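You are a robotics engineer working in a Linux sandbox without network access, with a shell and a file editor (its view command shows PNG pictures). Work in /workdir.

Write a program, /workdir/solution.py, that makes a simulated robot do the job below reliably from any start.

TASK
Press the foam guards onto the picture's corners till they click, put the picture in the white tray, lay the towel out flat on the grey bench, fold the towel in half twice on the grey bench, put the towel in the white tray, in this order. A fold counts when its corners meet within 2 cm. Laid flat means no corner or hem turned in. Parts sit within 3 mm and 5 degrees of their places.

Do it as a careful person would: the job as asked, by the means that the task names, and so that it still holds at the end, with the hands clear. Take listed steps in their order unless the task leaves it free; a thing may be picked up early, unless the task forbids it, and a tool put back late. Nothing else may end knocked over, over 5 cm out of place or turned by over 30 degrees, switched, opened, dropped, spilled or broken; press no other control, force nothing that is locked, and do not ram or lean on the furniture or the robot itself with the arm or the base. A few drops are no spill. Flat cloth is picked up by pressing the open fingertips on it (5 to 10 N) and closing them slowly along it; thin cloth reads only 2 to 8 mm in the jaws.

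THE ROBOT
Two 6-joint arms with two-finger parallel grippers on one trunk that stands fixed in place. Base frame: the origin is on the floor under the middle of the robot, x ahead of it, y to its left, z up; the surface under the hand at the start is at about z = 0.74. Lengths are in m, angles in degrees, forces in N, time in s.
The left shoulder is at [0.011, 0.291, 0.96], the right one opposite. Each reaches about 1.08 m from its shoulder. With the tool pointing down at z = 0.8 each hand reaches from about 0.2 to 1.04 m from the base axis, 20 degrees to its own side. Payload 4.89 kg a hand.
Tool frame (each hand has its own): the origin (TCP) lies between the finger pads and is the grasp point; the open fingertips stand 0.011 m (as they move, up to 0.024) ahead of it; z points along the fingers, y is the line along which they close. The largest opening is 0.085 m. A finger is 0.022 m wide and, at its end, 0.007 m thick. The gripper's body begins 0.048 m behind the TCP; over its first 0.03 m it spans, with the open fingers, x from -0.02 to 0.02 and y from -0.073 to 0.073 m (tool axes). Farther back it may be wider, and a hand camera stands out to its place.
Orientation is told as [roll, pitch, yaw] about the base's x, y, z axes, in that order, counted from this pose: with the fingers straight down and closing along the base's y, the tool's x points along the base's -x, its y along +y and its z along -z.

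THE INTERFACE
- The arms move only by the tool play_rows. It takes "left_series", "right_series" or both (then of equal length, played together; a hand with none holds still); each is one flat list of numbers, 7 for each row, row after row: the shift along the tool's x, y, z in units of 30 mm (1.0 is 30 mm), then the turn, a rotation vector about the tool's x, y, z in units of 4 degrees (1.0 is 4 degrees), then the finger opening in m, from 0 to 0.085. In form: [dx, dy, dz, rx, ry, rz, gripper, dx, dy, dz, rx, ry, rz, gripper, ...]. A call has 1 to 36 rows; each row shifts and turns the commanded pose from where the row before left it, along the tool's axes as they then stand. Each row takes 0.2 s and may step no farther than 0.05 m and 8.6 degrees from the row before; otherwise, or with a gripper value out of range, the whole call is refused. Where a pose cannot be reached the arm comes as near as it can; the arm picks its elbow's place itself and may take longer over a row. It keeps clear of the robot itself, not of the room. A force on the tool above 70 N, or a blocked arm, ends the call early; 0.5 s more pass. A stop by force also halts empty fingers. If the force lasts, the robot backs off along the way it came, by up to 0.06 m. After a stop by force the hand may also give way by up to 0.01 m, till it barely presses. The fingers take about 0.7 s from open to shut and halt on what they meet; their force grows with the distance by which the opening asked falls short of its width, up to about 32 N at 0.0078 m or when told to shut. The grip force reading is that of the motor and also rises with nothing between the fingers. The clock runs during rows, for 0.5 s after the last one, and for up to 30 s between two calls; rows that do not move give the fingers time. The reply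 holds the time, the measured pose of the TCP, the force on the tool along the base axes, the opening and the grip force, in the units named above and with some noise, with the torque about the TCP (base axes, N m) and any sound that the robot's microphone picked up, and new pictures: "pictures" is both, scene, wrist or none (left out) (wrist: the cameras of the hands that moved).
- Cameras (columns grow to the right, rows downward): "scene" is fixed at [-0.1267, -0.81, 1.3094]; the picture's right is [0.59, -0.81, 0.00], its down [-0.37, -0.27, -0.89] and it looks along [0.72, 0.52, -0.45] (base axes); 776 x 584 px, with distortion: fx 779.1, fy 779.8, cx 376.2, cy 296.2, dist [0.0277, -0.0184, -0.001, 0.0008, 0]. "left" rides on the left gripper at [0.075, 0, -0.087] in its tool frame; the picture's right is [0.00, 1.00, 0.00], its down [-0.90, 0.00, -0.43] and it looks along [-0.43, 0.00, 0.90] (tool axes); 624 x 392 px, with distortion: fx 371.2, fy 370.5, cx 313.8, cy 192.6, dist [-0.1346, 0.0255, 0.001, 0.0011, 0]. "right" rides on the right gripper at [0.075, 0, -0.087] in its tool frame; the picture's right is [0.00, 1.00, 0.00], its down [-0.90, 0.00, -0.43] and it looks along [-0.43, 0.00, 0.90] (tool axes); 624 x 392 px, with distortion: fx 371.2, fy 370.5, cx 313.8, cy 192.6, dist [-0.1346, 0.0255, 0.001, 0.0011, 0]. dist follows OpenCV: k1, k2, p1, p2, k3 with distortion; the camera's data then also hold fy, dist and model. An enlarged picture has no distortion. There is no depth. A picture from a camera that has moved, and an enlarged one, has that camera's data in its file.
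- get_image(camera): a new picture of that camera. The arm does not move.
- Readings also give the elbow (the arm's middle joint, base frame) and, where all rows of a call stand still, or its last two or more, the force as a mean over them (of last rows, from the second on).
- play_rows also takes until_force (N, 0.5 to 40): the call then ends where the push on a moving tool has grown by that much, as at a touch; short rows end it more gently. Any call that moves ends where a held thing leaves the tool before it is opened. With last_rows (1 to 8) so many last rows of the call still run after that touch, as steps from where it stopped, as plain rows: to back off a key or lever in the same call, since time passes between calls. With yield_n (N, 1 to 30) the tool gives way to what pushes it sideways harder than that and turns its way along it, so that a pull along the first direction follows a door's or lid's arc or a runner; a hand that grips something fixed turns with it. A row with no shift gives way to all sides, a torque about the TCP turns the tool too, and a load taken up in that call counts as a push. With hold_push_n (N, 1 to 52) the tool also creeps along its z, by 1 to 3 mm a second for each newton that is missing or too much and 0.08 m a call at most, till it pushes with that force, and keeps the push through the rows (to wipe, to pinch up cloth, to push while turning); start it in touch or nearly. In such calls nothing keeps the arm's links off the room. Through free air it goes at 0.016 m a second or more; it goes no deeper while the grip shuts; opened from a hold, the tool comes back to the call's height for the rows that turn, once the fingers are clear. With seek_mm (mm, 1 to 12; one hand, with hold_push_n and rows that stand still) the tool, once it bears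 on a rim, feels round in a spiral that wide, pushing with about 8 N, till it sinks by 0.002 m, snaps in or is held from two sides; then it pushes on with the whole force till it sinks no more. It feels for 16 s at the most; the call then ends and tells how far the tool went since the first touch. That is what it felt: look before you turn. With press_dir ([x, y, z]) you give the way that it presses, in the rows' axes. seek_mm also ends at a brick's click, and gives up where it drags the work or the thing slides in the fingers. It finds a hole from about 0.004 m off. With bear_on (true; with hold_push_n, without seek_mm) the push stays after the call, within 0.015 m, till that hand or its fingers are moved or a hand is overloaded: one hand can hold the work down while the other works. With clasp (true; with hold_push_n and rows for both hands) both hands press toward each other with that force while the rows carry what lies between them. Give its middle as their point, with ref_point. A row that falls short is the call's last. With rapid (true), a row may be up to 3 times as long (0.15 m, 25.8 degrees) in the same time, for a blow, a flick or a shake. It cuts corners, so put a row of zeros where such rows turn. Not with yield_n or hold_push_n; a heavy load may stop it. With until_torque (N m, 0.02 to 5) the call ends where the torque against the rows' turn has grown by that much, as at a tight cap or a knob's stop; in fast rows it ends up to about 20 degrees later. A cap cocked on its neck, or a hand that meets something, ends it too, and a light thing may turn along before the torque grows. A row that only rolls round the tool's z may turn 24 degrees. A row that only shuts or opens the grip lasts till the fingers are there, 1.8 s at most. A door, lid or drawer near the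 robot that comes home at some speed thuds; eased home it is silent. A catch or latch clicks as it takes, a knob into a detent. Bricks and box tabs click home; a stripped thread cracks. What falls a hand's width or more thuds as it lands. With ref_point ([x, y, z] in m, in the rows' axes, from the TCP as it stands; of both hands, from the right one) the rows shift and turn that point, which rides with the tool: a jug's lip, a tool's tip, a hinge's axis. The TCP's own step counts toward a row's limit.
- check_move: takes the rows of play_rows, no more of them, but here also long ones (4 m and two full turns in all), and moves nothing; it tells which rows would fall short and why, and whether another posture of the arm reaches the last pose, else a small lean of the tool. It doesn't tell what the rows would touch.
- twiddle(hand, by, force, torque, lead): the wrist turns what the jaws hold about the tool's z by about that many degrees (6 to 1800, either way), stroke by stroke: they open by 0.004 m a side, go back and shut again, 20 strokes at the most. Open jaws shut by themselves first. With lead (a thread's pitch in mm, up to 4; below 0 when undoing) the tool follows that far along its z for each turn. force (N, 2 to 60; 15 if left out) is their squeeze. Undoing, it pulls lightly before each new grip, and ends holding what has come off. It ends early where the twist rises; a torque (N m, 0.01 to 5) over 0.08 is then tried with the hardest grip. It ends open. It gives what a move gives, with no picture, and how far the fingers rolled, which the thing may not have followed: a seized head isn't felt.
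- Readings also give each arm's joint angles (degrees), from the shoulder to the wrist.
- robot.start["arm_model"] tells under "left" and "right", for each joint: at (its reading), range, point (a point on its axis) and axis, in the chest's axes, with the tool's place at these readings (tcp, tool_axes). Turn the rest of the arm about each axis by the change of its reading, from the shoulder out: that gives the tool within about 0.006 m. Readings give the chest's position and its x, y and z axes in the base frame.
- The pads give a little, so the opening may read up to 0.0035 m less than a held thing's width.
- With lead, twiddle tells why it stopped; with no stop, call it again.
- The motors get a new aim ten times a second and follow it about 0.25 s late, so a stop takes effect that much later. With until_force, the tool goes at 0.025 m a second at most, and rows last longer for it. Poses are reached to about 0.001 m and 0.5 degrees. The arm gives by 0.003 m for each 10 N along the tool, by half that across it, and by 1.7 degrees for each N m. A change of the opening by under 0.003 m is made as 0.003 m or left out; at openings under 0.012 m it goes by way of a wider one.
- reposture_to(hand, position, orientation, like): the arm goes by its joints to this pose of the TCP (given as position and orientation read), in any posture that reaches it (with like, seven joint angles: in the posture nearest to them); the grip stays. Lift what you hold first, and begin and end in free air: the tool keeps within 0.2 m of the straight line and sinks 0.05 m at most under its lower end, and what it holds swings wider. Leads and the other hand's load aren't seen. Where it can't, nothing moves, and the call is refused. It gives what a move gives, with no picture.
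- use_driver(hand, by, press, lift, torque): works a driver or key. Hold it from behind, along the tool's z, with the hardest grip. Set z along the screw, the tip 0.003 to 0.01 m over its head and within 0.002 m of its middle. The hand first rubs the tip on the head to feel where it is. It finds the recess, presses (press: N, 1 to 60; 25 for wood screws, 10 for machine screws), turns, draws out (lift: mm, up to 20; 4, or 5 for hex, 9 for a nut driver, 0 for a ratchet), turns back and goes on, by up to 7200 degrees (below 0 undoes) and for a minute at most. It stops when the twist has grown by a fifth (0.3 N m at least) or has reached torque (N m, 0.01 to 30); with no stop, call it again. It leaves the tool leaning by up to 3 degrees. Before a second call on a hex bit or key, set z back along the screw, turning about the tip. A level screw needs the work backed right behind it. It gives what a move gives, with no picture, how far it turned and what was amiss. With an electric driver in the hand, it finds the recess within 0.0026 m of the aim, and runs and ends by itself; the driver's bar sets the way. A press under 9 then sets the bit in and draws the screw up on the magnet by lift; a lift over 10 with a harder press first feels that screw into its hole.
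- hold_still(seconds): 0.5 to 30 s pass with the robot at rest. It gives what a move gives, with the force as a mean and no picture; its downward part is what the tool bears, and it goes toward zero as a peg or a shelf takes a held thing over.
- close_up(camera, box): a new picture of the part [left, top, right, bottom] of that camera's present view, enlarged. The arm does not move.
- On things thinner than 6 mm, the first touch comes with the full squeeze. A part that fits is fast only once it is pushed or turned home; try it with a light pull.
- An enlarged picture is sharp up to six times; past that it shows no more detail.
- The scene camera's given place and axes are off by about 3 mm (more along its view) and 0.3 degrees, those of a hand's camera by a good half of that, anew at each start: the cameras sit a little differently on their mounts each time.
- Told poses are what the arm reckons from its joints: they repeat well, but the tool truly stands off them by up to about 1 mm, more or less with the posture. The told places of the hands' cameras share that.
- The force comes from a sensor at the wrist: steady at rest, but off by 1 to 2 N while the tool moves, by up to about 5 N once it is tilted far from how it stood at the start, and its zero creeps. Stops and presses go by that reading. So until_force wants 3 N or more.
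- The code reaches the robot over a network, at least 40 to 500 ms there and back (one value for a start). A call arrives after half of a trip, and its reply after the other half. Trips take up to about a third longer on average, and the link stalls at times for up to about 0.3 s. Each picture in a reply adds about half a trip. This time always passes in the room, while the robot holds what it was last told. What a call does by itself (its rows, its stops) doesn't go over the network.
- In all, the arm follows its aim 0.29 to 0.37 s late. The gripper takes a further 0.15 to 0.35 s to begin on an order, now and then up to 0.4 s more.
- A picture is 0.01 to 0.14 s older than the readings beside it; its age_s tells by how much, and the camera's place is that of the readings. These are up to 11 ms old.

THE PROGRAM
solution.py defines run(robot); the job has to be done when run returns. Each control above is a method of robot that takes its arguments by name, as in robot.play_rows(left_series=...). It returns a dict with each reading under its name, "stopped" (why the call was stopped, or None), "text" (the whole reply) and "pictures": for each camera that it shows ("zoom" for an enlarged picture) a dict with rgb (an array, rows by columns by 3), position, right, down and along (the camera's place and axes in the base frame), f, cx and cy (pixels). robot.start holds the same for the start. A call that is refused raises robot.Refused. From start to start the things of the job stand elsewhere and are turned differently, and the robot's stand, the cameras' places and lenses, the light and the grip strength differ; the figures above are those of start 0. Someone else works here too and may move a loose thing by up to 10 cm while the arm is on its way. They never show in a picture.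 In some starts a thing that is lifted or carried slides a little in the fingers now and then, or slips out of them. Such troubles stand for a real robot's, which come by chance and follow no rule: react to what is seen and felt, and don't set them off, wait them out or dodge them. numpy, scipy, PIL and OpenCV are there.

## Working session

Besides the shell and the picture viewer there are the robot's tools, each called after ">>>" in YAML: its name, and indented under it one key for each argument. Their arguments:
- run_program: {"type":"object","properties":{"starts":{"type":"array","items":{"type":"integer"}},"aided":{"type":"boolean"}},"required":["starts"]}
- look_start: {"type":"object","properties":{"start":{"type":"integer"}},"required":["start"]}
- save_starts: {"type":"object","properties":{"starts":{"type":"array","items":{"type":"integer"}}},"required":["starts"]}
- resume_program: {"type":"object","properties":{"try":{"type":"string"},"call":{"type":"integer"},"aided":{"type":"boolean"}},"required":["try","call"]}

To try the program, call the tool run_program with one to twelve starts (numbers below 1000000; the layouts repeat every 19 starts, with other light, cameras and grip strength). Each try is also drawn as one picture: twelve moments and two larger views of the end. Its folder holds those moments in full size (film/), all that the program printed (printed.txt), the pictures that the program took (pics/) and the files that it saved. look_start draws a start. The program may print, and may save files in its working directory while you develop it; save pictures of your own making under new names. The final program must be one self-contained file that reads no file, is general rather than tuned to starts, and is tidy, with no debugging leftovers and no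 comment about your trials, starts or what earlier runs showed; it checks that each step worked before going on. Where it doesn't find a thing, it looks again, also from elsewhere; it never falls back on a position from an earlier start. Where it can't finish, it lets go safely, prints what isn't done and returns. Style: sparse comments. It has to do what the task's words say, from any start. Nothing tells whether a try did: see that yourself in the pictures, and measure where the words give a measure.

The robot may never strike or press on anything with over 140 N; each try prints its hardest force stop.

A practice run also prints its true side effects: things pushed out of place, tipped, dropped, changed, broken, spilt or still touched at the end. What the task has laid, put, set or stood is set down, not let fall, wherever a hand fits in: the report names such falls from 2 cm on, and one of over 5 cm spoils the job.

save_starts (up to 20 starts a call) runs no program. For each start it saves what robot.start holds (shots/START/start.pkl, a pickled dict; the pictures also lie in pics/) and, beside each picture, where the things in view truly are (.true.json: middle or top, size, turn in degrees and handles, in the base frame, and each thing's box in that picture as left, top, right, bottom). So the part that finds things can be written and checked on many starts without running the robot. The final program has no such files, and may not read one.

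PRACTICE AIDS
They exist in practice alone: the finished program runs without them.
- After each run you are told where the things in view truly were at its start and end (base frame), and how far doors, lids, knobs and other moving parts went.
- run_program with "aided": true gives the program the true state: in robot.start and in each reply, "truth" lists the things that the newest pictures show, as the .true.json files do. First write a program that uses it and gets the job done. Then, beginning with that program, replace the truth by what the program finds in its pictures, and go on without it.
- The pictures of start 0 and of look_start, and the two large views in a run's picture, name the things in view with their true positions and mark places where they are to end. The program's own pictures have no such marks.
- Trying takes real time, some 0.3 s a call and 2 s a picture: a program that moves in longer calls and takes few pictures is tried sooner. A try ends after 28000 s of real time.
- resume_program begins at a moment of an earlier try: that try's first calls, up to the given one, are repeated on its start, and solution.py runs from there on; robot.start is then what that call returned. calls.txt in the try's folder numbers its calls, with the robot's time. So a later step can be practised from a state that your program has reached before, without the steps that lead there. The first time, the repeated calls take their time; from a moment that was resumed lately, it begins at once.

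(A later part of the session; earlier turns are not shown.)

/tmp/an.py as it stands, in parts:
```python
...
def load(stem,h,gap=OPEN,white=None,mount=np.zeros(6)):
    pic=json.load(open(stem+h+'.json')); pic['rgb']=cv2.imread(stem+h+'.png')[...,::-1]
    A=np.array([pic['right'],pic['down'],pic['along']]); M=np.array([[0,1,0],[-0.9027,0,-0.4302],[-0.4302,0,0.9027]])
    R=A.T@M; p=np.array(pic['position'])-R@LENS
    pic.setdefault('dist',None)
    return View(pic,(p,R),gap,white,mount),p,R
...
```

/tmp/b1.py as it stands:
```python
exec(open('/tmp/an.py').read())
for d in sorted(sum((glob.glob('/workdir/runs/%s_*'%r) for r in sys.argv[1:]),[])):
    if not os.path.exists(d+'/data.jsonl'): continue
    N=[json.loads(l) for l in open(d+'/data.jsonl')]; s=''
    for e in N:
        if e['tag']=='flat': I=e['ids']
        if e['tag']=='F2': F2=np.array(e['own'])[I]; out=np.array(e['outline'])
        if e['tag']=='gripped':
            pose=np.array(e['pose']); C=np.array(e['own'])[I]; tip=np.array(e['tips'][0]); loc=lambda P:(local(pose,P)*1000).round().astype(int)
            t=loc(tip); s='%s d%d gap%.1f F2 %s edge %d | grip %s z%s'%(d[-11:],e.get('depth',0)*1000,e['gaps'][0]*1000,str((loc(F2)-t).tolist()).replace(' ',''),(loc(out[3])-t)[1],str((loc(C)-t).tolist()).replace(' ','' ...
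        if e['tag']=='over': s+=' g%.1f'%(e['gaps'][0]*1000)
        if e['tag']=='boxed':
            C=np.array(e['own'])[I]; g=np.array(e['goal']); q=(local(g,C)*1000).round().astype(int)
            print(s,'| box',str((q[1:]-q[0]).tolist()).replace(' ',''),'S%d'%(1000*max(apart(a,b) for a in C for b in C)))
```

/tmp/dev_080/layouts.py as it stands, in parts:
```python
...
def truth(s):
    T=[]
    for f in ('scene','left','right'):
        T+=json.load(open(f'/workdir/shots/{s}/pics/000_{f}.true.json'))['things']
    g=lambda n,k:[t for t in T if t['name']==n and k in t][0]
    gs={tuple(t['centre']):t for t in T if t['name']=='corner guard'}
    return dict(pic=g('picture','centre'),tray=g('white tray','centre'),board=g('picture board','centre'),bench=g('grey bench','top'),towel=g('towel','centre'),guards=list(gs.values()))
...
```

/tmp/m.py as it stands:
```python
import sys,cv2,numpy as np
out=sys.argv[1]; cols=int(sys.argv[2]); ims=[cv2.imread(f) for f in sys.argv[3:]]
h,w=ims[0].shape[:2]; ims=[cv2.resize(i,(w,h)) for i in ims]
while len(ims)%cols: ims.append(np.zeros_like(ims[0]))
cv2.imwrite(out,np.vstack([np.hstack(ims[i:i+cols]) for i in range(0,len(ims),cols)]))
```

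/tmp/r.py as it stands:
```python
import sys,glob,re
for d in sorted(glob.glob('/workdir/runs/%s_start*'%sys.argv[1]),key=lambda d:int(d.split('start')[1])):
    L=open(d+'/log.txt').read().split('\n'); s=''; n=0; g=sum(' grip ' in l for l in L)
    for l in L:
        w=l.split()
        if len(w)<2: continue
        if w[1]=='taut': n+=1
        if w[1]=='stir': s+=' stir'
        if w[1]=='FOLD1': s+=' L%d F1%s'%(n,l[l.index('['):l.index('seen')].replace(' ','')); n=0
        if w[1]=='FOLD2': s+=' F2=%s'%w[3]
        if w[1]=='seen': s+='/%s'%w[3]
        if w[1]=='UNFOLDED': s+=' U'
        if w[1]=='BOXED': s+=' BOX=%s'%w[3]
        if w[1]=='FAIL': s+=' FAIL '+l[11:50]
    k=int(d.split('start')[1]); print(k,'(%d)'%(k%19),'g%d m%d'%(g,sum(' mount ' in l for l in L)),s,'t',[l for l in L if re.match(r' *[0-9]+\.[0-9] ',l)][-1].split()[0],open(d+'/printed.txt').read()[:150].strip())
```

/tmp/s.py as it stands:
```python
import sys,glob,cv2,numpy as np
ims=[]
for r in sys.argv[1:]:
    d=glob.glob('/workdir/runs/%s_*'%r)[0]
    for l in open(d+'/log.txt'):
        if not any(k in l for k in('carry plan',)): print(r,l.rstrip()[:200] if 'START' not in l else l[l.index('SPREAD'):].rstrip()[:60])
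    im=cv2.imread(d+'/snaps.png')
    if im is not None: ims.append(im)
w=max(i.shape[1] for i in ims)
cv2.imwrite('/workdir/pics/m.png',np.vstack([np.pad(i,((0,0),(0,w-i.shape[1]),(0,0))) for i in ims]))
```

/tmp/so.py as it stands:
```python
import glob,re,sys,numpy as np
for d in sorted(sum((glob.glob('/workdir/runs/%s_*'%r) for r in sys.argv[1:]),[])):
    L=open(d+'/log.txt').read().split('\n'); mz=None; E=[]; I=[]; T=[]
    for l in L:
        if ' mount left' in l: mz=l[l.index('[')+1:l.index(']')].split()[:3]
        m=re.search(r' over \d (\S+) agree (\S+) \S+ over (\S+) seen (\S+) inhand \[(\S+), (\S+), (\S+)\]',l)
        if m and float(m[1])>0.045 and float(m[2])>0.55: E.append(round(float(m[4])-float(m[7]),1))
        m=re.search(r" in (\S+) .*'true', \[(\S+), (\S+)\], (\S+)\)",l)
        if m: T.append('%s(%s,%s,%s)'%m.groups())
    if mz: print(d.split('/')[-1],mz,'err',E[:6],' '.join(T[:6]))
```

>>> run_program:
  starts: [83,71,72,95,96,98,99,100,101,103,105,107]
  aided: true

```text
start 83: the program ran to its end; ended at 492 s after 164 calls; force stops 0; side effects: none; picture: runs/081_start83/film.png
truly, at the start (base frame, m): corner guard middle [0.521, 0.194, 0.763], turned -106.0 degrees; corner guard middle [0.595, 0.174, 0.763], turned -106.0 degrees; corner guard middle [0.494, 0.098, 0.763], turned -106.0 degrees; corner guard middle [0.567, 0.077, 0.763], turned -106.0 degrees; picture middle [0.704, 0.091, 0.764], turned -106.0 degrees; white tray top [0.545, -0.604, 0.744], turned -88.0 degrees; towel middle [0.658, -0.221, 0.759], its own corners [[0.612, -0.236, 0.743], [0.668, -0.339, 0.743], [0.76, -0.087, 0.743], [0.531, -0.131, 0.744]], 32% lying open; grey bench top [0.77, -0.27, 0.74], turned -90.0 degrees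; picture board middle [0.629, 0.112, 0.749], turned -106.0 degrees; white tray middle [0.545, -0.604, 0.767], turned -88.0 degrees
truly, at the end (base frame, m): corner guard middle [0.637, -0.588, 0.763], turned -178.0 degrees; corner guard middle [0.64, -0.682, 0.763], turned 92.0 degrees; corner guard middle [0.507, -0.686, 0.763], turned 2.0 degrees; picture middle [0.572, -0.637, 0.754], turned -178.0 degrees; towel middle [0.527, -0.598, 0.773], its own corners [[0.44, -0.524, 0.753], [0.438, -0.535, 0.747], [0.468, -0.546, 0.747], [0.429, -0.536, 0.767]], 23% lying open; white tray middle [0.546, -0.606, 0.767], turned -88.0 degrees

start 71: the program ran to its end; ended at 507 s after 144 calls; force stops 0; side effects: none; picture: runs/081_start71/film.png
truly, at the start (base frame, m): corner guard middle [0.509, 0.252, 0.763], turned -81.0 degrees; corner guard middle [0.584, 0.263, 0.763], turned -81.0 degrees; corner guard middle [0.525, 0.153, 0.763], turned -81.0 degrees; corner guard middle [0.6, 0.165, 0.763], turned -81.0 degrees; picture middle [0.718, 0.234, 0.764], turned -81.0 degrees; white tray top [0.473, -0.414, 0.744], turned -62.0 degrees; towel middle [0.461, -0.009, 0.761], its own corners [[0.4, -0.034, 0.743], [0.51, -0.11, 0.743], [0.515, 0.109, 0.776], [0.309, 0.013, 0.744]], 30% lying open; grey bench top [0.67, -0.12, 0.74], turned -90.0 degrees; picture board middle [0.641, 0.222, 0.749], turned -81.0 degrees; white tray middle [0.473, -0.414, 0.767], turned -62.0 degrees
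truly, at the end (base frame, m): corner guard middle [0.543, -0.357, 0.763], turned -152.0 degrees; corner guard middle [0.587, -0.44, 0.763], turned 118.0 degrees; corner guard middle [0.47, -0.503, 0.763], turned 28.0 degrees; picture middle [0.507, -0.43, 0.754], turned -152.0 degrees; towel middle [0.455, -0.412, 0.774], its own corners [[0.339, -0.385, 0.758], [0.343, -0.396, 0.751], [0.348, -0.395, 0.747], [0.34, -0.397, 0.768]], 23% lying open; grey bench top [0.67, -0.12, 0.74], turned -90.0 degrees; white tray middle [0.473, -0.414, 0.767], turned -62.0 degrees; orange t-shirt middle [0.671, -0.721, 0.772], its own corners (two of the hem, then the upper outer ends) [[0.586, -0.735, 0.742], [0.663, -0.717, 0.741], [0.719, -0.819, 0.741], [0.614, -0.647, 0.741]], the middle of its top edge [0.761, -0.749, 0.742], 20% lying open

start 72: the program ran to its end; ended at 414 s after 138 calls; force stops 0; side effects: picture guard3 is still touched; hand towel is still touched; picture: runs/081_start72/film.png
truly, at the start (base frame, m): corner guard middle [0.329, -0.026, 0.763], turned 3.0 degrees; corner guard middle [0.325, 0.05, 0.763], turned 3.0 degrees; corner guard middle [0.425, 0.056, 0.763], turned 1.0 degrees; picture middle [0.368, 0.18, 0.764], turned 3.0 degrees; towel middle [0.417, -0.109, 0.764], its own corners [[0.39, -0.147, 0.743], [0.498, -0.189, 0.743], [0.403, 0.029, 0.757], [0.276, -0.16, 0.745]], 29% lying open; grey bench top [0.62, -0.17, 0.74], turned -90.0 degrees; white tray middle [0.398, -0.476, 0.767], turned -92.0 degrees; orange t-shirt middle [0.621, -0.77, 0.772], its own corners (two of the hem, then the upper outer ends) [[0.536, -0.785, 0.742], [0.613, -0.767, 0.741], [0.669, -0.869, 0.741], [0.564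, -0.696, 0.741]], the middle of its top edge [0.711, -0.798, 0.742], 20% lying open; picture board middle [0.372, 0.102, 0.749], turned 3.0 degrees
truly, at the end (base frame, m): corner guard middle [0.31, 0.144, 0.773], turned -88.0 degrees; corner guard middle [0.446, 0.054, 0.773], turned 92.0 degrees; corner guard middle [0.354, 0.626, 1.02], turned -180.0 degrees; picture middle [0.378, 0.099, 0.764], turned 2.0 degrees; white tray top [0.398, -0.476, 0.744], turned -92.0 degrees; towel middle [0.355, 0.614, 0.839], its own corners [[0.463, 0.524, 0.743], [0.307, 0.507, 0.743], [0.409, 0.627, 0.996], [0.402, 0.68, 0.773]], 21% lying open; grey bench top [0.62, -0.17, 0.74], turned -90.0 degrees; white tray middle [0.398, -0.476, 0.767], turned -92.0 degrees; orange t-shirt middle [0.621, -0.77, 0.772], its own corners (two of the hem, then the upper outer ends) [[0.536, -0.785, 0.742], [0.613, -0.767, 0.741], [0.669, -0.869, 0.741], [0.564, -0.696, 0.741]], the middle of its top edge [0.711, -0.798, 0.742], 20% lying open
Not done: pressing the guards on, and what follows it (no loose guard was found)
Not done: putting the board back, and what follows it (the board is not back in its place)

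start 95: the program ran to its end; ended at 534 s after 169 calls; force stops 0; side effects: none; picture: runs/081_start95/film.png
truly, at the start (base frame, m): corner guard middle [0.6, 0.221, 0.763], turned -164.0 degrees; corner guard middle [0.622, 0.148, 0.763], turned -164.0 degrees; corner guard middle [0.504, 0.193, 0.763], turned -164.0 degrees; corner guard middle [0.526, 0.12, 0.763], turned -164.0 degrees; picture middle [0.61, 0.011, 0.764], turned -164.0 degrees; white tray top [0.565, -0.541, 0.744], turned -94.0 degrees; towel middle [0.634, -0.219, 0.759], its own corners [[0.586, -0.234, 0.743], [0.639, -0.338, 0.743], [0.727, -0.087, 0.744], [0.532, -0.11, 0.743]], 31% lying open; grey bench top [0.77, -0.22, 0.74], turned -90.0 degrees; picture board middle [0.588, 0.086, 0.749], turned -164.0 degrees; white tray middle [0.565, -0.541, 0.767], turned -94.0 degrees
truly, at the end (base frame, m): corner guard middle [0.658, -0.532, 0.763], turned 176.0 degrees; corner guard middle [0.652, -0.626, 0.763], turned 86.0 degrees; corner guard middle [0.519, -0.617, 0.763], turned -4.0 degrees; picture middle [0.589, -0.575, 0.754], turned 176.0 degrees; towel middle [0.547, -0.53, 0.773], its own corners [[0.471, -0.446, 0.756], [0.464, -0.449, 0.751], [0.472, -0.45, 0.747], [0.464, -0.455, 0.764]], 23% lying open; white tray middle [0.566, -0.541, 0.767], turned -94.0 degrees

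start 96: the program ran to its end; ended at 575 s after 184 calls; force stops 0; side effects: none; picture: runs/081_start96/film.png
truly, at the start (base frame, m): corner guard middle [0.479, 0.187, 0.763], turned -125.0 degrees; corner guard middle [0.542, 0.143, 0.763], turned -125.0 degrees; corner guard middle [0.422, 0.105, 0.763], turned -125.0 degrees; corner guard middle [0.484, 0.061, 0.763], turned -125.0 degrees; picture middle [0.618, 0.03, 0.764], turned -125.0 degrees; white tray top [0.524, -0.553, 0.744], turned -101.0 degrees; towel middle [0.505, -0.153, 0.761], its own corners [[0.462, -0.181, 0.743], [0.546, -0.265, 0.744], [0.542, -0.044, 0.766], [0.358, -0.144, 0.745]], 30% lying open; grey bench top [0.72, -0.22, 0.74], turned -90.0 degrees; picture board middle [0.554, 0.074, 0.749], turned -125.0 degrees; white tray middle [0.524, -0.553, 0.767], turned -101.0 degrees
truly, at the end (base frame, m): corner guard middle [0.615, -0.554, 0.763], turned 169.0 degrees; corner guard middle [0.598, -0.646, 0.763], turned 79.0 degrees; corner guard middle [0.466, -0.621, 0.763], turned -11.0 degrees; picture middle [0.541, -0.588, 0.754], turned 169.0 degrees; towel middle [0.513, -0.54, 0.774], its own corners [[0.432, -0.455, 0.759], [0.438, -0.454, 0.75], [0.435, -0.461, 0.747], [0.432, -0.457, 0.767]], 23% lying open; grey bench top [0.72, -0.22, 0.74], turned -90.0 degrees; white tray middle [0.524, -0.552, 0.767], turned -101.0 degrees

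start 98: the program ran to its end; ended at 515 s after 158 calls; force stops 0; side effects: none; picture: runs/081_start98/film.png
truly, at the start (base frame, m): corner guard middle [0.686, -0.038, 0.763], turned 10.0 degrees; corner guard middle [0.673, 0.037, 0.763], turned 10.0 degrees; corner guard middle [0.784, -0.022, 0.763], turned 10.0 degrees; corner guard middle [0.772, 0.053, 0.763], turned 10.0 degrees; picture middle [0.701, 0.171, 0.764], turned 10.0 degrees; white tray top [0.612, -0.447, 0.744], turned -73.0 degrees; towel middle [0.555, -0.164, 0.762], its own corners [[0.523, -0.2, 0.743], [0.628, -0.254, 0.743], [0.55, -0.016, 0.744], [0.426, -0.171, 0.743]], 27% lying open; grey bench top [0.82, -0.17, 0.74], turned -90.0 degrees; white tray middle [0.612, -0.447, 0.767], turned -73.0 degrees; picture board middle [0.714, 0.094, 0.749], turned 10.0 degrees
truly, at the end (base frame, m): corner guard middle [0.692, -0.405, 0.763], turned -163.0 degrees; corner guard middle [0.719, -0.494, 0.762], turned 107.0 degrees; corner guard middle [0.592, -0.533, 0.763], turned 17.0 degrees; picture middle [0.642, -0.469, 0.754], turned -163.0 degrees; towel middle [0.595, -0.439, 0.774], its own corners [[0.488, -0.393, 0.756], [0.488, -0.395, 0.749], [0.493, -0.401, 0.747], [0.486, -0.403, 0.769]], 23% lying open; grey bench top [0.82, -0.17, 0.74], turned -90.0 degrees; white tray middle [0.612, -0.447, 0.767], turned -73.0 degrees

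start 99: the program ran to its end; ended at 680 s after 201 calls; force stops 0; side effects: none; picture: runs/081_start99/film.png
truly, at the start (base frame, m): corner guard middle [0.615, 0.127, 0.763], turned 158.0 degrees; corner guard middle [0.587, 0.057, 0.763], turned 158.0 degrees; corner guard middle [0.522, 0.165, 0.763], turned 158.0 degrees; corner guard middle [0.494, 0.094, 0.763], turned 158.0 degrees; picture middle [0.493, -0.043, 0.764], turned 158.0 degrees; white tray top [0.463, -0.509, 0.744], turned -82.0 degrees; towel middle [0.474, -0.196, 0.767], its own corners [[0.445, -0.234, 0.743], [0.557, -0.266, 0.743], [0.457, -0.049, 0.764], [0.359, -0.257, 0.743]], 26% lying open; grey bench top [0.67, -0.27, 0.74], turned -90.0 degrees; white tray middle [0.463, -0.509, 0.767], turned -82.0 degrees; picture board middle [0.522, 0.029, 0.749], turned 158.0 degrees
truly, at the end (base frame, m): corner guard middle [0.432, -0.593, 0.763], turned 7.0 degrees; corner guard middle [0.564, -0.574, 0.763], turned 98.0 degrees; corner guard middle [0.551, -0.482, 0.763], turned -172.0 degrees; picture middle [0.491, -0.537, 0.754], turned 8.0 degrees; towel middle [0.448, -0.498, 0.774], its own corners [[0.368, -0.447, 0.747], [0.348, -0.444, 0.767], [0.351, -0.435, 0.759], [0.353, -0.441, 0.753]], 23% lying open; grey bench top [0.67, -0.27, 0.74], turned -90.0 degrees; white tray middle [0.463, -0.509, 0.767], turned -82.0 degrees

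start 100: the program ran to its end; ended at 570 s after 182 calls; force stops 0; side effects: none; picture: runs/081_start100/film.png
truly, at the start (base frame, m): corner guard middle [0.463, 0.21, 0.763], turned -170.0 degrees; corner guard middle [0.476, 0.136, 0.763], turned -170.0 degrees; corner guard middle [0.365, 0.193, 0.763], turned -170.0 degrees; corner guard middle [0.378, 0.118, 0.763], turned -170.0 degrees; picture middle [0.45, 0.001, 0.764], turned -170.0 degrees; towel middle [0.518, -0.137, 0.764], its own corners [[0.483, -0.169, 0.743], [0.59, -0.216, 0.743], [0.51, 0.013, 0.776], [0.382, -0.175, 0.743]], 26% lying open; grey bench top [0.67, -0.17, 0.74], turned -90.0 degrees; white tray middle [0.474, -0.424, 0.767], turned -111.0 degrees; picture board middle [0.436, 0.078, 0.749], turned -170.0 degrees; orange t-shirt middle [0.671, -0.771, 0.772], its own corners (two of the hem, then the upper outer ends) [[0.586, -0.785, 0.742], [0.663, -0.767, 0.741], [0.719, -0.869, 0.741], [0.614, -0.697, 0.741]], the middle of its top edge [0.761, -0.799, 0.742], 20% lying open
truly, at the end (base frame, m): corner guard middle [0.561, -0.444, 0.763], turned 158.0 degrees; corner guard middle [0.527, -0.531, 0.763], turned 68.0 degrees; corner guard middle [0.402, -0.481, 0.763], turned -22.0 degrees; picture middle [0.482, -0.463, 0.754], turned 158.0 degrees; white tray top [0.474, -0.424, 0.744], turned -111.0 degrees; towel middle [0.455, -0.408, 0.774], its own corners [[0.41, -0.311, 0.747], [0.401, -0.315, 0.763], [0.404, -0.31, 0.756], [0.409, -0.308, 0.752]], 22% lying open; grey bench top [0.67, -0.17, 0.74], turned -90.0 degrees; white tray middle [0.474, -0.424, 0.767], turned -111.0 degrees

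start 101: the program ran to its end; ended at 676 s after 181 calls; force stops 0; side effects: none; picture: runs/081_start101/film.png
truly, at the start (base frame, m): corner guard middle [0.568, 0.107, 0.763], turned -18.0 degrees; corner guard middle [0.591, 0.18, 0.763], turned -18.0 degrees; corner guard middle [0.663, 0.077, 0.763], turned -18.0 degrees; corner guard middle [0.687, 0.149, 0.763], turned -18.0 degrees; picture middle [0.678, 0.286, 0.764], turned -18.0 degrees; towel middle [0.454, -0.053, 0.762], its own corners [[0.417, -0.078, 0.743], [0.511, -0.146, 0.743], [0.489, 0.087, 0.743], [0.315, -0.033, 0.743]], 26% lying open; grey bench top [0.72, -0.12, 0.74], turned -90.0 degrees; picture board middle [0.654, 0.212, 0.749], turned -18.0 degrees
truly, at the end (base frame, m): corner guard middle [0.574, -0.459, 0.763], turned -180.0 degrees; corner guard middle [0.575, -0.552, 0.763], turned 90.0 degrees; corner guard middle [0.441, -0.553, 0.763], turned 0.0 degrees; picture middle [0.508, -0.506, 0.754], turned -180.0 degrees; towel middle [0.469, -0.464, 0.775], its own corners [[0.382, -0.39, 0.768], [0.375, -0.399, 0.747], [0.386, -0.39, 0.747], [0.379, -0.393, 0.758]], 23% lying open; grey bench top [0.72, -0.12, 0.74], turned -90.0 degrees; white tray middle [0.483, -0.477, 0.767], turned -90.0 degrees

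start 103: the program ran to its end; ended at 1480 s after 436 calls; force stops 0; side effects: none; picture: runs/081_start103/film.png
truly, at the start (base frame, m): corner guard middle [0.711, 0.086, 0.763], turned 131.0 degrees; corner guard middle [0.654, 0.036, 0.763], turned 131.0 degrees; corner guard middle [0.646, 0.162, 0.763], turned 131.0 degrees; corner guard middle [0.588, 0.112, 0.763], turned 131.0 degrees; picture middle [0.525, -0.01, 0.764], turned 131.0 degrees; white tray top [0.509, -0.529, 0.744], turned -103.0 degrees; towel middle [0.598, -0.197, 0.761], its own corners [[0.548, -0.203, 0.743], [0.6, -0.307, 0.743], [0.689, -0.072, 0.744], [0.486, -0.114, 0.769]], 27% lying open; grey bench top [0.72, -0.27, 0.74], turned -90.0 degrees; white tray middle [0.509, -0.529, 0.767], turned -103.0 degrees; picture board middle [0.584, 0.041, 0.749], turned 131.0 degrees
truly, at the end (base frame, m): corner guard middle [0.451, -0.594, 0.763], turned -13.0 degrees; corner guard middle [0.581, -0.624, 0.763], turned 77.0 degrees; corner guard middle [0.602, -0.533, 0.763], turned 167.0 degrees; picture middle [0.526, -0.563, 0.754], turned -13.0 degrees; towel middle [0.497, -0.516, 0.774], its own corners [[0.414, -0.433, 0.77], [0.423, -0.433, 0.747], [0.423, -0.428, 0.751], [0.426, -0.423, 0.756]], 23% lying open; grey bench top [0.72, -0.27, 0.74], turned -90.0 degrees; white tray middle [0.509, -0.529, 0.767], turned -103.0 degrees

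start 105: the program ran to its end; ended at 817 s after 238 calls; force stops 0; side effects: none; picture: runs/081_start105/film.png
truly, at the start (base frame, m): corner guard middle [0.558, 0.075, 0.763], turned -56.0 degrees; corner guard middle [0.621, 0.118, 0.763], turned -56.0 degrees; corner guard middle [0.614, -0.007, 0.763], turned -56.0 degrees; corner guard middle [0.677, 0.035, 0.763], turned -56.0 degrees; picture middle [0.755, 0.149, 0.764], turned -56.0 degrees; white tray top [0.541, -0.507, 0.744], turned -82.0 degrees; towel middle [0.55, -0.166, 0.763], its own corners [[0.511, -0.186, 0.743], [0.604, -0.258, 0.743], [0.573, -0.034, 0.753], [0.416, -0.162, 0.743]], 23% lying open; grey bench top [0.77, -0.22, 0.74], turned -90.0 degrees; white tray middle [0.541, -0.507, 0.767], turned -82.0 degrees; picture board middle [0.69, 0.105, 0.749], turned -56.0 degrees
truly, at the end (base frame, m): corner guard middle [0.63, -0.477, 0.763], turned -172.0 degrees; corner guard middle [0.644, -0.569, 0.763], turned 98.0 degrees; corner guard middle [0.512, -0.589, 0.763], turned 9.0 degrees; picture middle [0.571, -0.533, 0.754], turned -172.0 degrees; towel middle [0.526, -0.497, 0.774], its own corners [[0.428, -0.447, 0.748], [0.434, -0.431, 0.767], [0.435, -0.43, 0.759], [0.433, -0.433, 0.75]], 22% lying open; grey bench top [0.77, -0.22, 0.74], turned -90.0 degrees; white tray middle [0.542, -0.507, 0.767], turned -82.0 degrees

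start 107: the program ran to its end; ended at 918 s after 251 calls; force stops 0; side effects: none; picture: runs/081_start107/film.png
truly, at the start (base frame, m): corner guard middle [0.459, 0.083, 0.763], turned -92.0 degrees; corner guard middle [0.535, 0.08, 0.763], turned -92.0 degrees; corner guard middle [0.456, -0.017, 0.763], turned -92.0 degrees; corner guard middle [0.532, -0.02, 0.763], turned -92.0 degrees; picture middle [0.661, 0.027, 0.764], turned -92.0 degrees; white tray top [0.453, -0.557, 0.744], turned -85.0 degrees; towel middle [0.501, -0.225, 0.76], its own corners [[0.439, -0.261, 0.743], [0.547, -0.334, 0.743], [0.541, -0.101, 0.744], [0.355, -0.209, 0.745]], 31% lying open; grey bench top [0.67, -0.32, 0.74], turned -90.0 degrees; white tray middle [0.453, -0.557, 0.767], turned -85.0 degrees; picture board middle [0.583, 0.029, 0.749], turned -92.0 degrees
truly, at the end (base frame, m): corner guard middle [0.542, -0.534, 0.762], turned -175.0 degrees; corner guard middle [0.55, -0.627, 0.763], turned 96.0 degrees; corner guard middle [0.417, -0.639, 0.763], turned 5.0 degrees; picture middle [0.48, -0.586, 0.754], turned -175.0 degrees; white tray top [0.453, -0.557, 0.744], turned -85.0 degrees; towel middle [0.44, -0.551, 0.774], its own corners [[0.338, -0.489, 0.763], [0.341, -0.49, 0.755], [0.344, -0.5, 0.751], [0.34, -0.491, 0.771]], 23% lying open; white tray middle [0.453, -0.557, 0.767], turned -85.0 degrees
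```

```bash
cd /workdir; python3 /tmp/r.py 081 | cut -c1-230; python3 /tmp/b1.py 081; python3 /tmp/so.py 081; cut -c1-200 runs/081_start72/log.txt | head -50
```

```text
71 (14) g4 m2  L1 F1[-1,-3][2,5] F2=13/12 BOX=13 t 501.7 
72 (15) g4 m1  FAIL  pressing the guards on Traceback (most FAIL  putting the board back Traceback (most t 408.8 Not done: pressing the guards on, and what follows it (no loose guard was found)
Not done: putting the board back, and what follows it (the board is n
83 (7) g5 m2  L1 F1[-6,-4][1,8] F2=14/14 BOX=40 t 488.1 
95 (0) g4 m2  L2 F1[0,0][-1,11] F2=10/12 BOX=11 t 529.4 
96 (1) g5 m2  L2 F1[-1,1][2,10] F2=6/8 BOX=8 t 570.2 
98 (3) g4 m2  L2 F1[0,-2][1,6] F2=11/11 BOX=10 t 509.6 
99 (4) g4 m2  L5 F1[-6,-6][10,8] F2=15/11 BOX=21 t 674.5 
100 (5) g4 m2  L3 F1[2,-1][-1,9] F2=14/12 BOX=11 t 565.5 
101 (6) g4 m2  L4 F1[8,6][-5,21] F2=12/15 BOX=14 t 669.6 
103 (8) g4 m2  L11 F1[-3,2][-8,-8] F2=13/17 U L4 F1[7,5][-3,11] F2=16/20 U L4 F1[-3,4][-2,9] F2=14/15 BOX=16 t 1474.3 
105 (10) g4 m2  L7 F1[3,2][10,11] F2=10/10 BOX=18 t 812.1 
107 (12) g4 m2  L8 F1[-3,-1][-3,7] F2=9/10 BOX=13 t 911.6 
81_start100 d53 gap13.3 F2 [[-44,52],[-43,50],[-43,49],[-40,38]] edge 50 | grip [[-37,9],[-30,30],[-39,34],[-36,22]] z[4,6,30,43] g12.7 | box [[-2,2],[-6,-2],[-7,-7]] S10
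81_start101 d53 gap14.8 F2 [[-45,52],[-37,59],[-43,49],[-34,51]] edge 49 | grip [[-42,17],[-30,15],[-38,29],[-27,24]] z[5,4,47,56] g14.4 | box [[11,9],[4,6],[7,9]] S14
81_start103 d61 gap12.8 F2 [[-37,47],[-40,51],[-35,59],[-37,45]] edge 59 | grip [[-37,13],[-38,17],[-33,21],[-29,17]] z[6,14,15,57] g12.2 | box [[-1,4],[1,10],[-9,-2]] S15
81_start105 d57 gap12.7 F2 [[-45,51],[-41,53],[-37,58],[-36,53]] edge 55 | grip [[-34,12],[-35,22],[-33,25],[-30,26]] z[13,15,23,56] g11.5 | box [[7,13],[9,16],[8,15]] S18
81_start107 d54 gap12.0 F2 [[-35,48],[-39,49],[-39,50],[-35,42]] edge 51 | grip [[-31,5],[-32,18],[-33,27],[-29,23]] z[7,11,24,50] g11.6 | box [[-2,10],[-5,12],[-3,10]] S12
081_start71 d59 gap12.3 F2 [[-38,52],[-41,49],[-41,58],[-40,45]] edge 57 | grip [[-28,18],[-32,24],[-38,26],[-34,22]] z[3,14,27,52] g12.0 | box [[-5,2],[-3,13],[-8,2]] S13
081_start83 d59 gap12.4 F2 [[-42,53],[-46,51],[-41,58],[-44,44]] edge 56 | grip [[-28,21],[-38,19],[-36,23],[-38,17]] z[2,11,16,55] g11.6 | box [[-29,11],[-27,23],[-38,12]] S39
081_start95 d53 gap12.8 F2 [[-48,45],[-50,46],[-44,50],[-41,41]] edge 50 | grip [[-35,24],[-37,30],[-37,28],[-34,16]] z[5,19,29,52] g11.6 | box [[-9,1],[-2,5],[-8,-4]] S11
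081_start96 d54 gap12.4 F2 [[-38,50],[-39,52],[-38,52],[-35,48]] edge 52 | grip [[-34,13],[-34,19],[-32,27],[-29,25]] z[6,13,23,51] g12.0 | box [[2,8],[-4,5],[-3,3]] S7
081_start98 d53 gap13.3 F2 [[-39,53],[-41,52],[-41,52],[-40,42]] edge 50 | grip [[-32,17],[-31,23],[-36,31],[-34,18]] z[3,10,27,53] g12.9 | box [[-3,8],[-3,10],[-8,1]] S10
081_start99 d55 gap10.4 F2 [[-32,55],[-38,50],[-40,52],[-40,42]] edge 52 | grip [[-25,7],[-31,20],[-33,25],[-31,24]] z[4,12,19,49] g9.2 | box [[-14,8],[-15,14],[-19,5]] S20
081_start100 ['-0.9', '0.4', '0.1'] err [-0.3, -1.5, -2.0, -2.7] -1.6(0,-1,11) 8.5(0,0,1) -1.2(0,1,10) 8.5(0,0,1)
081_start101 ['-0.4', '0.5', '0.'] err [-2.0, -0.7, -1.2, -1.4] -1.6(1,-3,10) -0.8(1,-2,10) -0.9(2,0,11) 8.5(0,0,1)
081_start103 ['-1.5', '-0.3', '0.'] err [-1.3, -1.4, -0.8, -1.7] 8.5(0,0,1) 8.5(0,0,1) 8.5(0,0,2) 0.4(0,1,9)
081_start105 ['2.', '0.5', '-0.'] err [-0.3, -0.8, -1.6, -0.9] -0.3(1,-1,11) 8.5(-1,-1,2) -0.6(1,-1,10) -0.0(0,-1,10)
081_start107 ['0.1', '-0.3', '0.1'] err [0.3, -2.0, -1.3, -1.9] -0.3(1,4,12) 5.9(0,0,3) 0.4(0,0,9) -0.3(0,0,10)
081_start71 ['-0.2', '1.9', '-0.'] err [-0.8, -0.1, -0.4, -1.1] 6.3(0,0,4) -0.7(1,-1,11) -0.9(1,0,11) -1.2(0,-3,11)
081_start72 ['0.1', '0.3', '0.'] err [-1.6, -2.3, -0.8, -1.6] 8.5(-1,0,1) -1.5(-1,-2,10) -1.7(-1,-1,11) -0.6(0,-1,9)
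081_start83 ['0.1', '0.9', '0.'] err [0.1, 0.0, -0.2, -0.3] 0.7(1,0,10) 0.3(3,-2,11) 7.6(0,1,3) 1.0(1,-3,10)
081_start95 ['-0.6', '-1.6', '0.'] err [0.2, -0.5, -1.3, -0.4] 2.0(0,0,9) 8.5(1,0,2) -1.0(2,1,11) 0.5(-1,1,9)
081_start96 ['0.7', '-0.7', '0.'] err [-0.6, -1.0, -1.5, -2.1] -0.2(1,0,10) 8.5(1,0,2) 8.5(-1,0,1) 4.7(-1,0,5)
081_start98 ['1.5', '-0.4', '0.'] err [-0.8, -0.6, -0.4, -0.5] -0.8(1,2,11) 8.5(1,1,1) -0.5(1,0,10) 8.5(0,0,2)
081_start99 ['0.9', '-0.', '0.1'] err [-0.6, -1.8, -0.6, -1.0] -1.1(-4,-1,11) -0.8(1,0,10) -0.3(-3,-1,10) -0.8(3,-2,10)
   0.0 tight route -0.006 {'left': array([0.42, 0.15, 1.17]), 'right': array([ 0.42, -0.42,  1.17])}
   4.5 survey 4 front 0.223 [{'yaw': -90.0, 'centre': [0.62, -0.17, 0.74]}] (-0.1 -1.6 -0.2) (-0.5 0.4 -0.1) (-0.8 -0.6 0.3)
   4.5 uncover 3890 [ 0.434 -0.111  0.75 ] [ 0.13 -0.99  0.  ] [[390, -147], [498, -189], [403, 29], [276, -160]]
  24.0 pinch [(0.0096, [-45, -43], 0)]
  37.0 uncovered [[400, -284], [521, -215], [430, -30], [272, -148]] open 0.33 top 0.812
  37.0 uncover 731 [ 0.424 -0.112  0.75 ] [ 0.01 -1.    0.  ] [[400, -284], [521, -215], [430, -30], [272, -148]]
  54.6 pinch [(0.0061, [11, 88], 2)]
  66.7 uncovered [[403, -283], [529, -221], [431, -68], [273, -144]] open 0.28 top 0.811
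  71.0 bar agree 0.80 (-1.2 0.3 -0.3)
  77.0 bar 0.0179 [[32, 0]]
  86.2 pulled [0.02 0.   0.  ] lane 0.400 -0.094 (-1.5 -0.9 -0.4) (-1.7 0.9 -0.1)
 107.9 mount left 16 [ 0.1  0.3  0.  -1.1 -0.6 -0.1] rms 0.54 ['(-0.9 1.3 0.4)', '(-0.6 1.7 0.9)', '(0.0 1.6 -0.2)', '(-0.7 1.7 -0.3)']
 112.0 frame (-1.4 0.4 -0.2) loose 4
 115.3 guard [0.68, 0.29, 0.06] (-0.4 1.4 -0.3)
 115.3  depth 5.1
 122.2  grip 0.0312 15.9 [0.7 0.8 2.8] inhand [0, 0, 2] over 1.2
 126.0  over 0 0.0477 agree 1.00 0.86 over 1.2 seen 0.4 inhand [0, 0, 2] (0.7 1.1 0.1) seat [-2, 1] [0, 2]
 128.9  in 8.5 [1.6 0.2 2.9] ('true', [-1, 0], 1)
 136.1   ! 46 heard: snap
 136.1  press -1.2 True [-5.2  4.1 35.7]
 138.8 frame (-1.3 0.1 -0.1) loose 3
 142.2 guard [0.64, 0.13, 0.05] (0.5 1.4 0.1)
 142.2  depth 5.5
 148.8  grip 0.0312 15.0 [0.5 0.6 2.3] inhand [0, 0, -1] over -1.0
 153.9  over 1 0.0477 agree 1.00 0.95 over -1.0 seen -4.3 inhand [0, 0, -2] (-1.5 2.0 0.4) seat [-1, 0] [-1, 2]
 156.5  in -1.5 [ 0.8 -1.2  2. ] ('true', [-1, -2], 10)
 161.8   ! 56 the left tool went since the first touch: [0.0014, 0.0027, -0.0062] | stopped in row 3 (left hand): it sank and bears again, or is held from two sides; the commanded pose is now the meas
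 161.8  seek 5.0 [ 0.5 -1.7  2. ] ('true', [0, 0], 4)
 163.0  over 1 0.0477 agree 1.00 0.92 over -4.3 seen -3.8 inhand [-1, 0, -3] (-0.7 1.9 1.4) seat [-1, 0] [-2, 2]
 165.5  in -1.7 [ 0.6 -0.6  0.9] ('true', [-1, -1], 11)
 169.7   ! 60 the left tool went since the first touch: [0.0016, 0.0001, -0.0077] | stopped in row 3 (left hand): it sank and bears again, or is held from two sides; the commanded pose is now the meas
 169.7  seek 6.5 [ 1.  -0.8  2.5] ('true', [1, 0], 3)
 176.8   ! 64 heard: snap
 176.8  press -1.0 True [-5.2  3.7 35.3]
 181.5 frame (1.6 -0.6 0.1) loose 2
 186.5 guard [0.68, 0.41, 0.3] (-0.1 1.6 -0.2)
 186.5  depth 5.0
 192.4  grip 0.0312 15.4 [ 0.1  0.  -0.8] inhand [-2, 0, 1] over 1.8
 197.4  over 3 0.0477 agree 1.00 0.81 over 1.8 seen 0.4 inhand [-2, 0, 2] (1.4 0.5 -0.7) seat [1, -1] [1, -1]
 200.2  in -0.6 [ 0.4 -0.3 -0.8] ('true', [0, -1], 9)
 208.3   ! 74 the left tool went since the first touch: [-0.0038, 0.0019, 0.0004] | stopped in row 3 (left hand): it sank and bears again, or is held from two sides; the commanded pose is now the meas
 208.3  seek 8.2 [1.3 0.  2.8] ('true', [0, 1], 1)
 215.8   ! 78 heard: snap
 215.8  press -1.3 True [-5.2  2.2 35.7]
 218.4 frame (0.8 0.1 -0.5) loose 1
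 221.5 guard [0.65, 0.19, -0.01] (-0.0 1.3 -0.0)
 221.5  depth 5.0
 227.9  grip 0.0312 14.4 [0.3 0.3 0. ] inhand [1, 7, 0] over 0.9
 235.1  over 2 0.0381 agree 0.24 0.68 over 0.9 seen 0.7 inhand [-1, -7, 7] (2.3 3.9 1.7) seat [1, 0] [-2, 0]
 236.8   ! 86 stopped in row 4 (left hand): the held thing left the tool; the commanded pose is now the measured one
```

View /workdir/runs/081_start72/film.png

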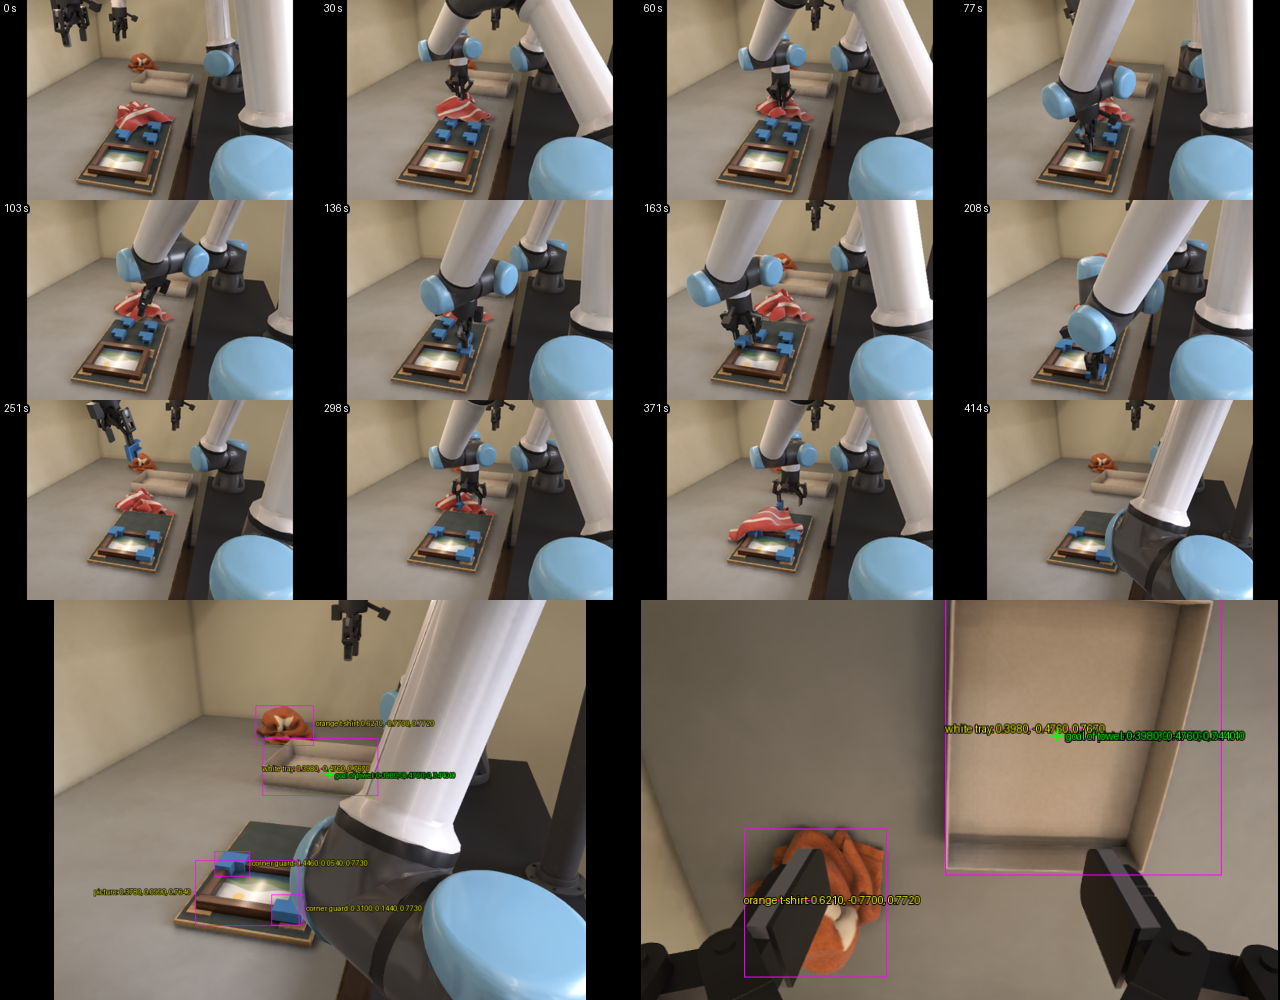

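```bash
cd /workdir && cut -c1-200 runs/081_start72/log.txt | sed -n 47,75p; python3 - <<'E'
exec(open('/tmp/an.py').read())
d='/workdir/runs/081_start72'
T=[json.loads(l) for l in open(d+'/truth.jsonl')]
for e in T:
    if 218<e['t']<250: print(e['n'],e['t'],[(x['centre'],x['yaw'],x['tilt']) for x in e['truth'] if x['name']=='corner guard' and abs(x['centre'][2]-0.773)>0.0011])
S=sorted(f[:-8] for f in glob.glob(d+'/pics/*left.png'))
print([(s[-4:-1],load(s,'left')[1].round(2).tolist()) for s in S[24:38]])
E
```

```text
 221.5  depth 5.0
 227.9  grip 0.0312 14.4 [0.3 0.3 0. ] inhand [1, 7, 0] over 0.9
 235.1  over 2 0.0381 agree 0.24 0.68 over 0.9 seen 0.7 inhand [-1, -7, 7] (2.3 3.9 1.7) seat [1, 0] [-2, 0]
 236.8   ! 86 stopped in row 4 (left hand): the held thing left the tool; the commanded pose is now the measured one
 239.3   ! 87 heard: pop
 243.1   ! 89 heard: snap
 282.9 FAIL pressing the guards on Traceback (most recent call last):
  File "solution.py", line 1674, in attempt
    step()
    ~~~~^^
  File "solution.py", line 950, in fit_guards
    guards, plans = self.loose_guards(self.locate_frame(h, 0.04)), []
                    ~~~~~~~~~~~~~~~~~^^^^^^^^^^^^^^^^^^^^^^^^^^^^
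  File "solution.py", line 940, in loose_guards
    raise Unfinished('no loose guard was found')
<run_path>.Unfinished: no loose guard was found

 291.7 restore [-8. 81.] 1.5 (0.1 -1.0 -0.2)
 303.8 restore [-9. 78.] 1.4 (0.3 1.7 -0.2)
 315.6 restore [-9. 78.] 1.4 (0.4 2.1 -0.2)
 327.8 restore [-9. 78.] 1.5 (0.6 2.0 -0.2)
 340.0 restore [-9. 77.] 1.4 (0.5 2.2 -0.2)
 352.3 restore [-9. 78.] 1.4 (0.6 2.0 -0.2)
 364.5 restore [-9. 77.] 1.4 (0.3 2.3 -0.2)
 375.8 restore [-9. 77.] 1.4 (0.6 2.2 -0.2)
 388.0 restore [-9. 78.] 1.4 (0.4 2.1 -0.2)
 400.4 restore [-9. 77.] 1.4 (0.2 2.4 -0.2)
 408.8 FAIL putting the board back Traceback (most recent call last):
  File "solution.py", line 1674, in attempt
80 218.4 [([0.439, 0.056, 0.763], 1.0, 0)]
81 221.5 [([0.439, 0.056, 0.763], 1.0, 0)]
82 222.7 [([0.439, 0.056, 0.763], 1.0, 0)]
83 224.1 [([0.439, 0.056, 0.763], 1.0, 0)]
84 227.9 [([0.439, 0.051, 0.764], 1.0, 0)]
85 235.1 [([0.448, 0.224, 0.789], -178.0, 48)]
86 236.8 [([0.448, 0.191, 0.794], -177.0, 62)]
87 239.3 [([0.445, 0.087, 0.796], -178.0, 89)]
88 240.4 [([0.445, 0.087, 0.797], -178.0, 90)]
89 243.1 [([0.442, 0.096, 0.829], -178.0, 88)]
90 244.7 [([0.413, 0.182, 0.924], -177.0, 85)]
91 246.8 [([0.416, 0.144, 1.044], -180.0, 85)]
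[('105', [0.43, 0.06, 0.84]), ('110', [0.45, 0.23, 0.82]), ('116', [0.43, 0.14, 0.95]), ('117', [0.43, 0.1, 1.07]), ('118', [0.4, 0.06, 1.1]), ('120', [0.42, 0.06, 0.95]), ('121', [0.43, -0.06, 0.95]), ('122', [0.43, 0.02, 1.05]), ('124', [0.38, 0.07, 1.05]), ('125', [0.4, -0.02, 1.15]), ('127', [0.43, 0.02, 1.07]), ('132', [0.43, 0.02, 1.07]), ('136', [0.43, 0.02, 1.07]), ('141', [0.43, 0.02, 1.07])]
```

```bash
cd /workdir && d=runs/081_start72/pics; python3 /tmp/m.py /tmp/o.png 2 $d/105_left.png $d/110_left.png $d/116_left.png $d/120_left.png; grep -h " grip 0" runs/07[38]_*/log.txt runs/08*/log.txt | grep -o "inhand \[[^]]*\]" | awk -F'[][, ]+' '{print $3}' | sort -n | uniq -c | tr '\n' ';'; grep -h " over [0-3] " runs/078_*/log.txt runs/08*/log.txt | awk '{print substr($4,1,5)}' | sort | uniq -c | tr '\n' ';'
```

```text
      1 -8;      1 -7;     34 -1;    148 0;     31 1;      1 2;      1 5;      2 7;      1 8;      2 9;      4 0.030;      1 0.038;      3 0.046;    139 0.047;      1 0.048;      1 0.065;
```

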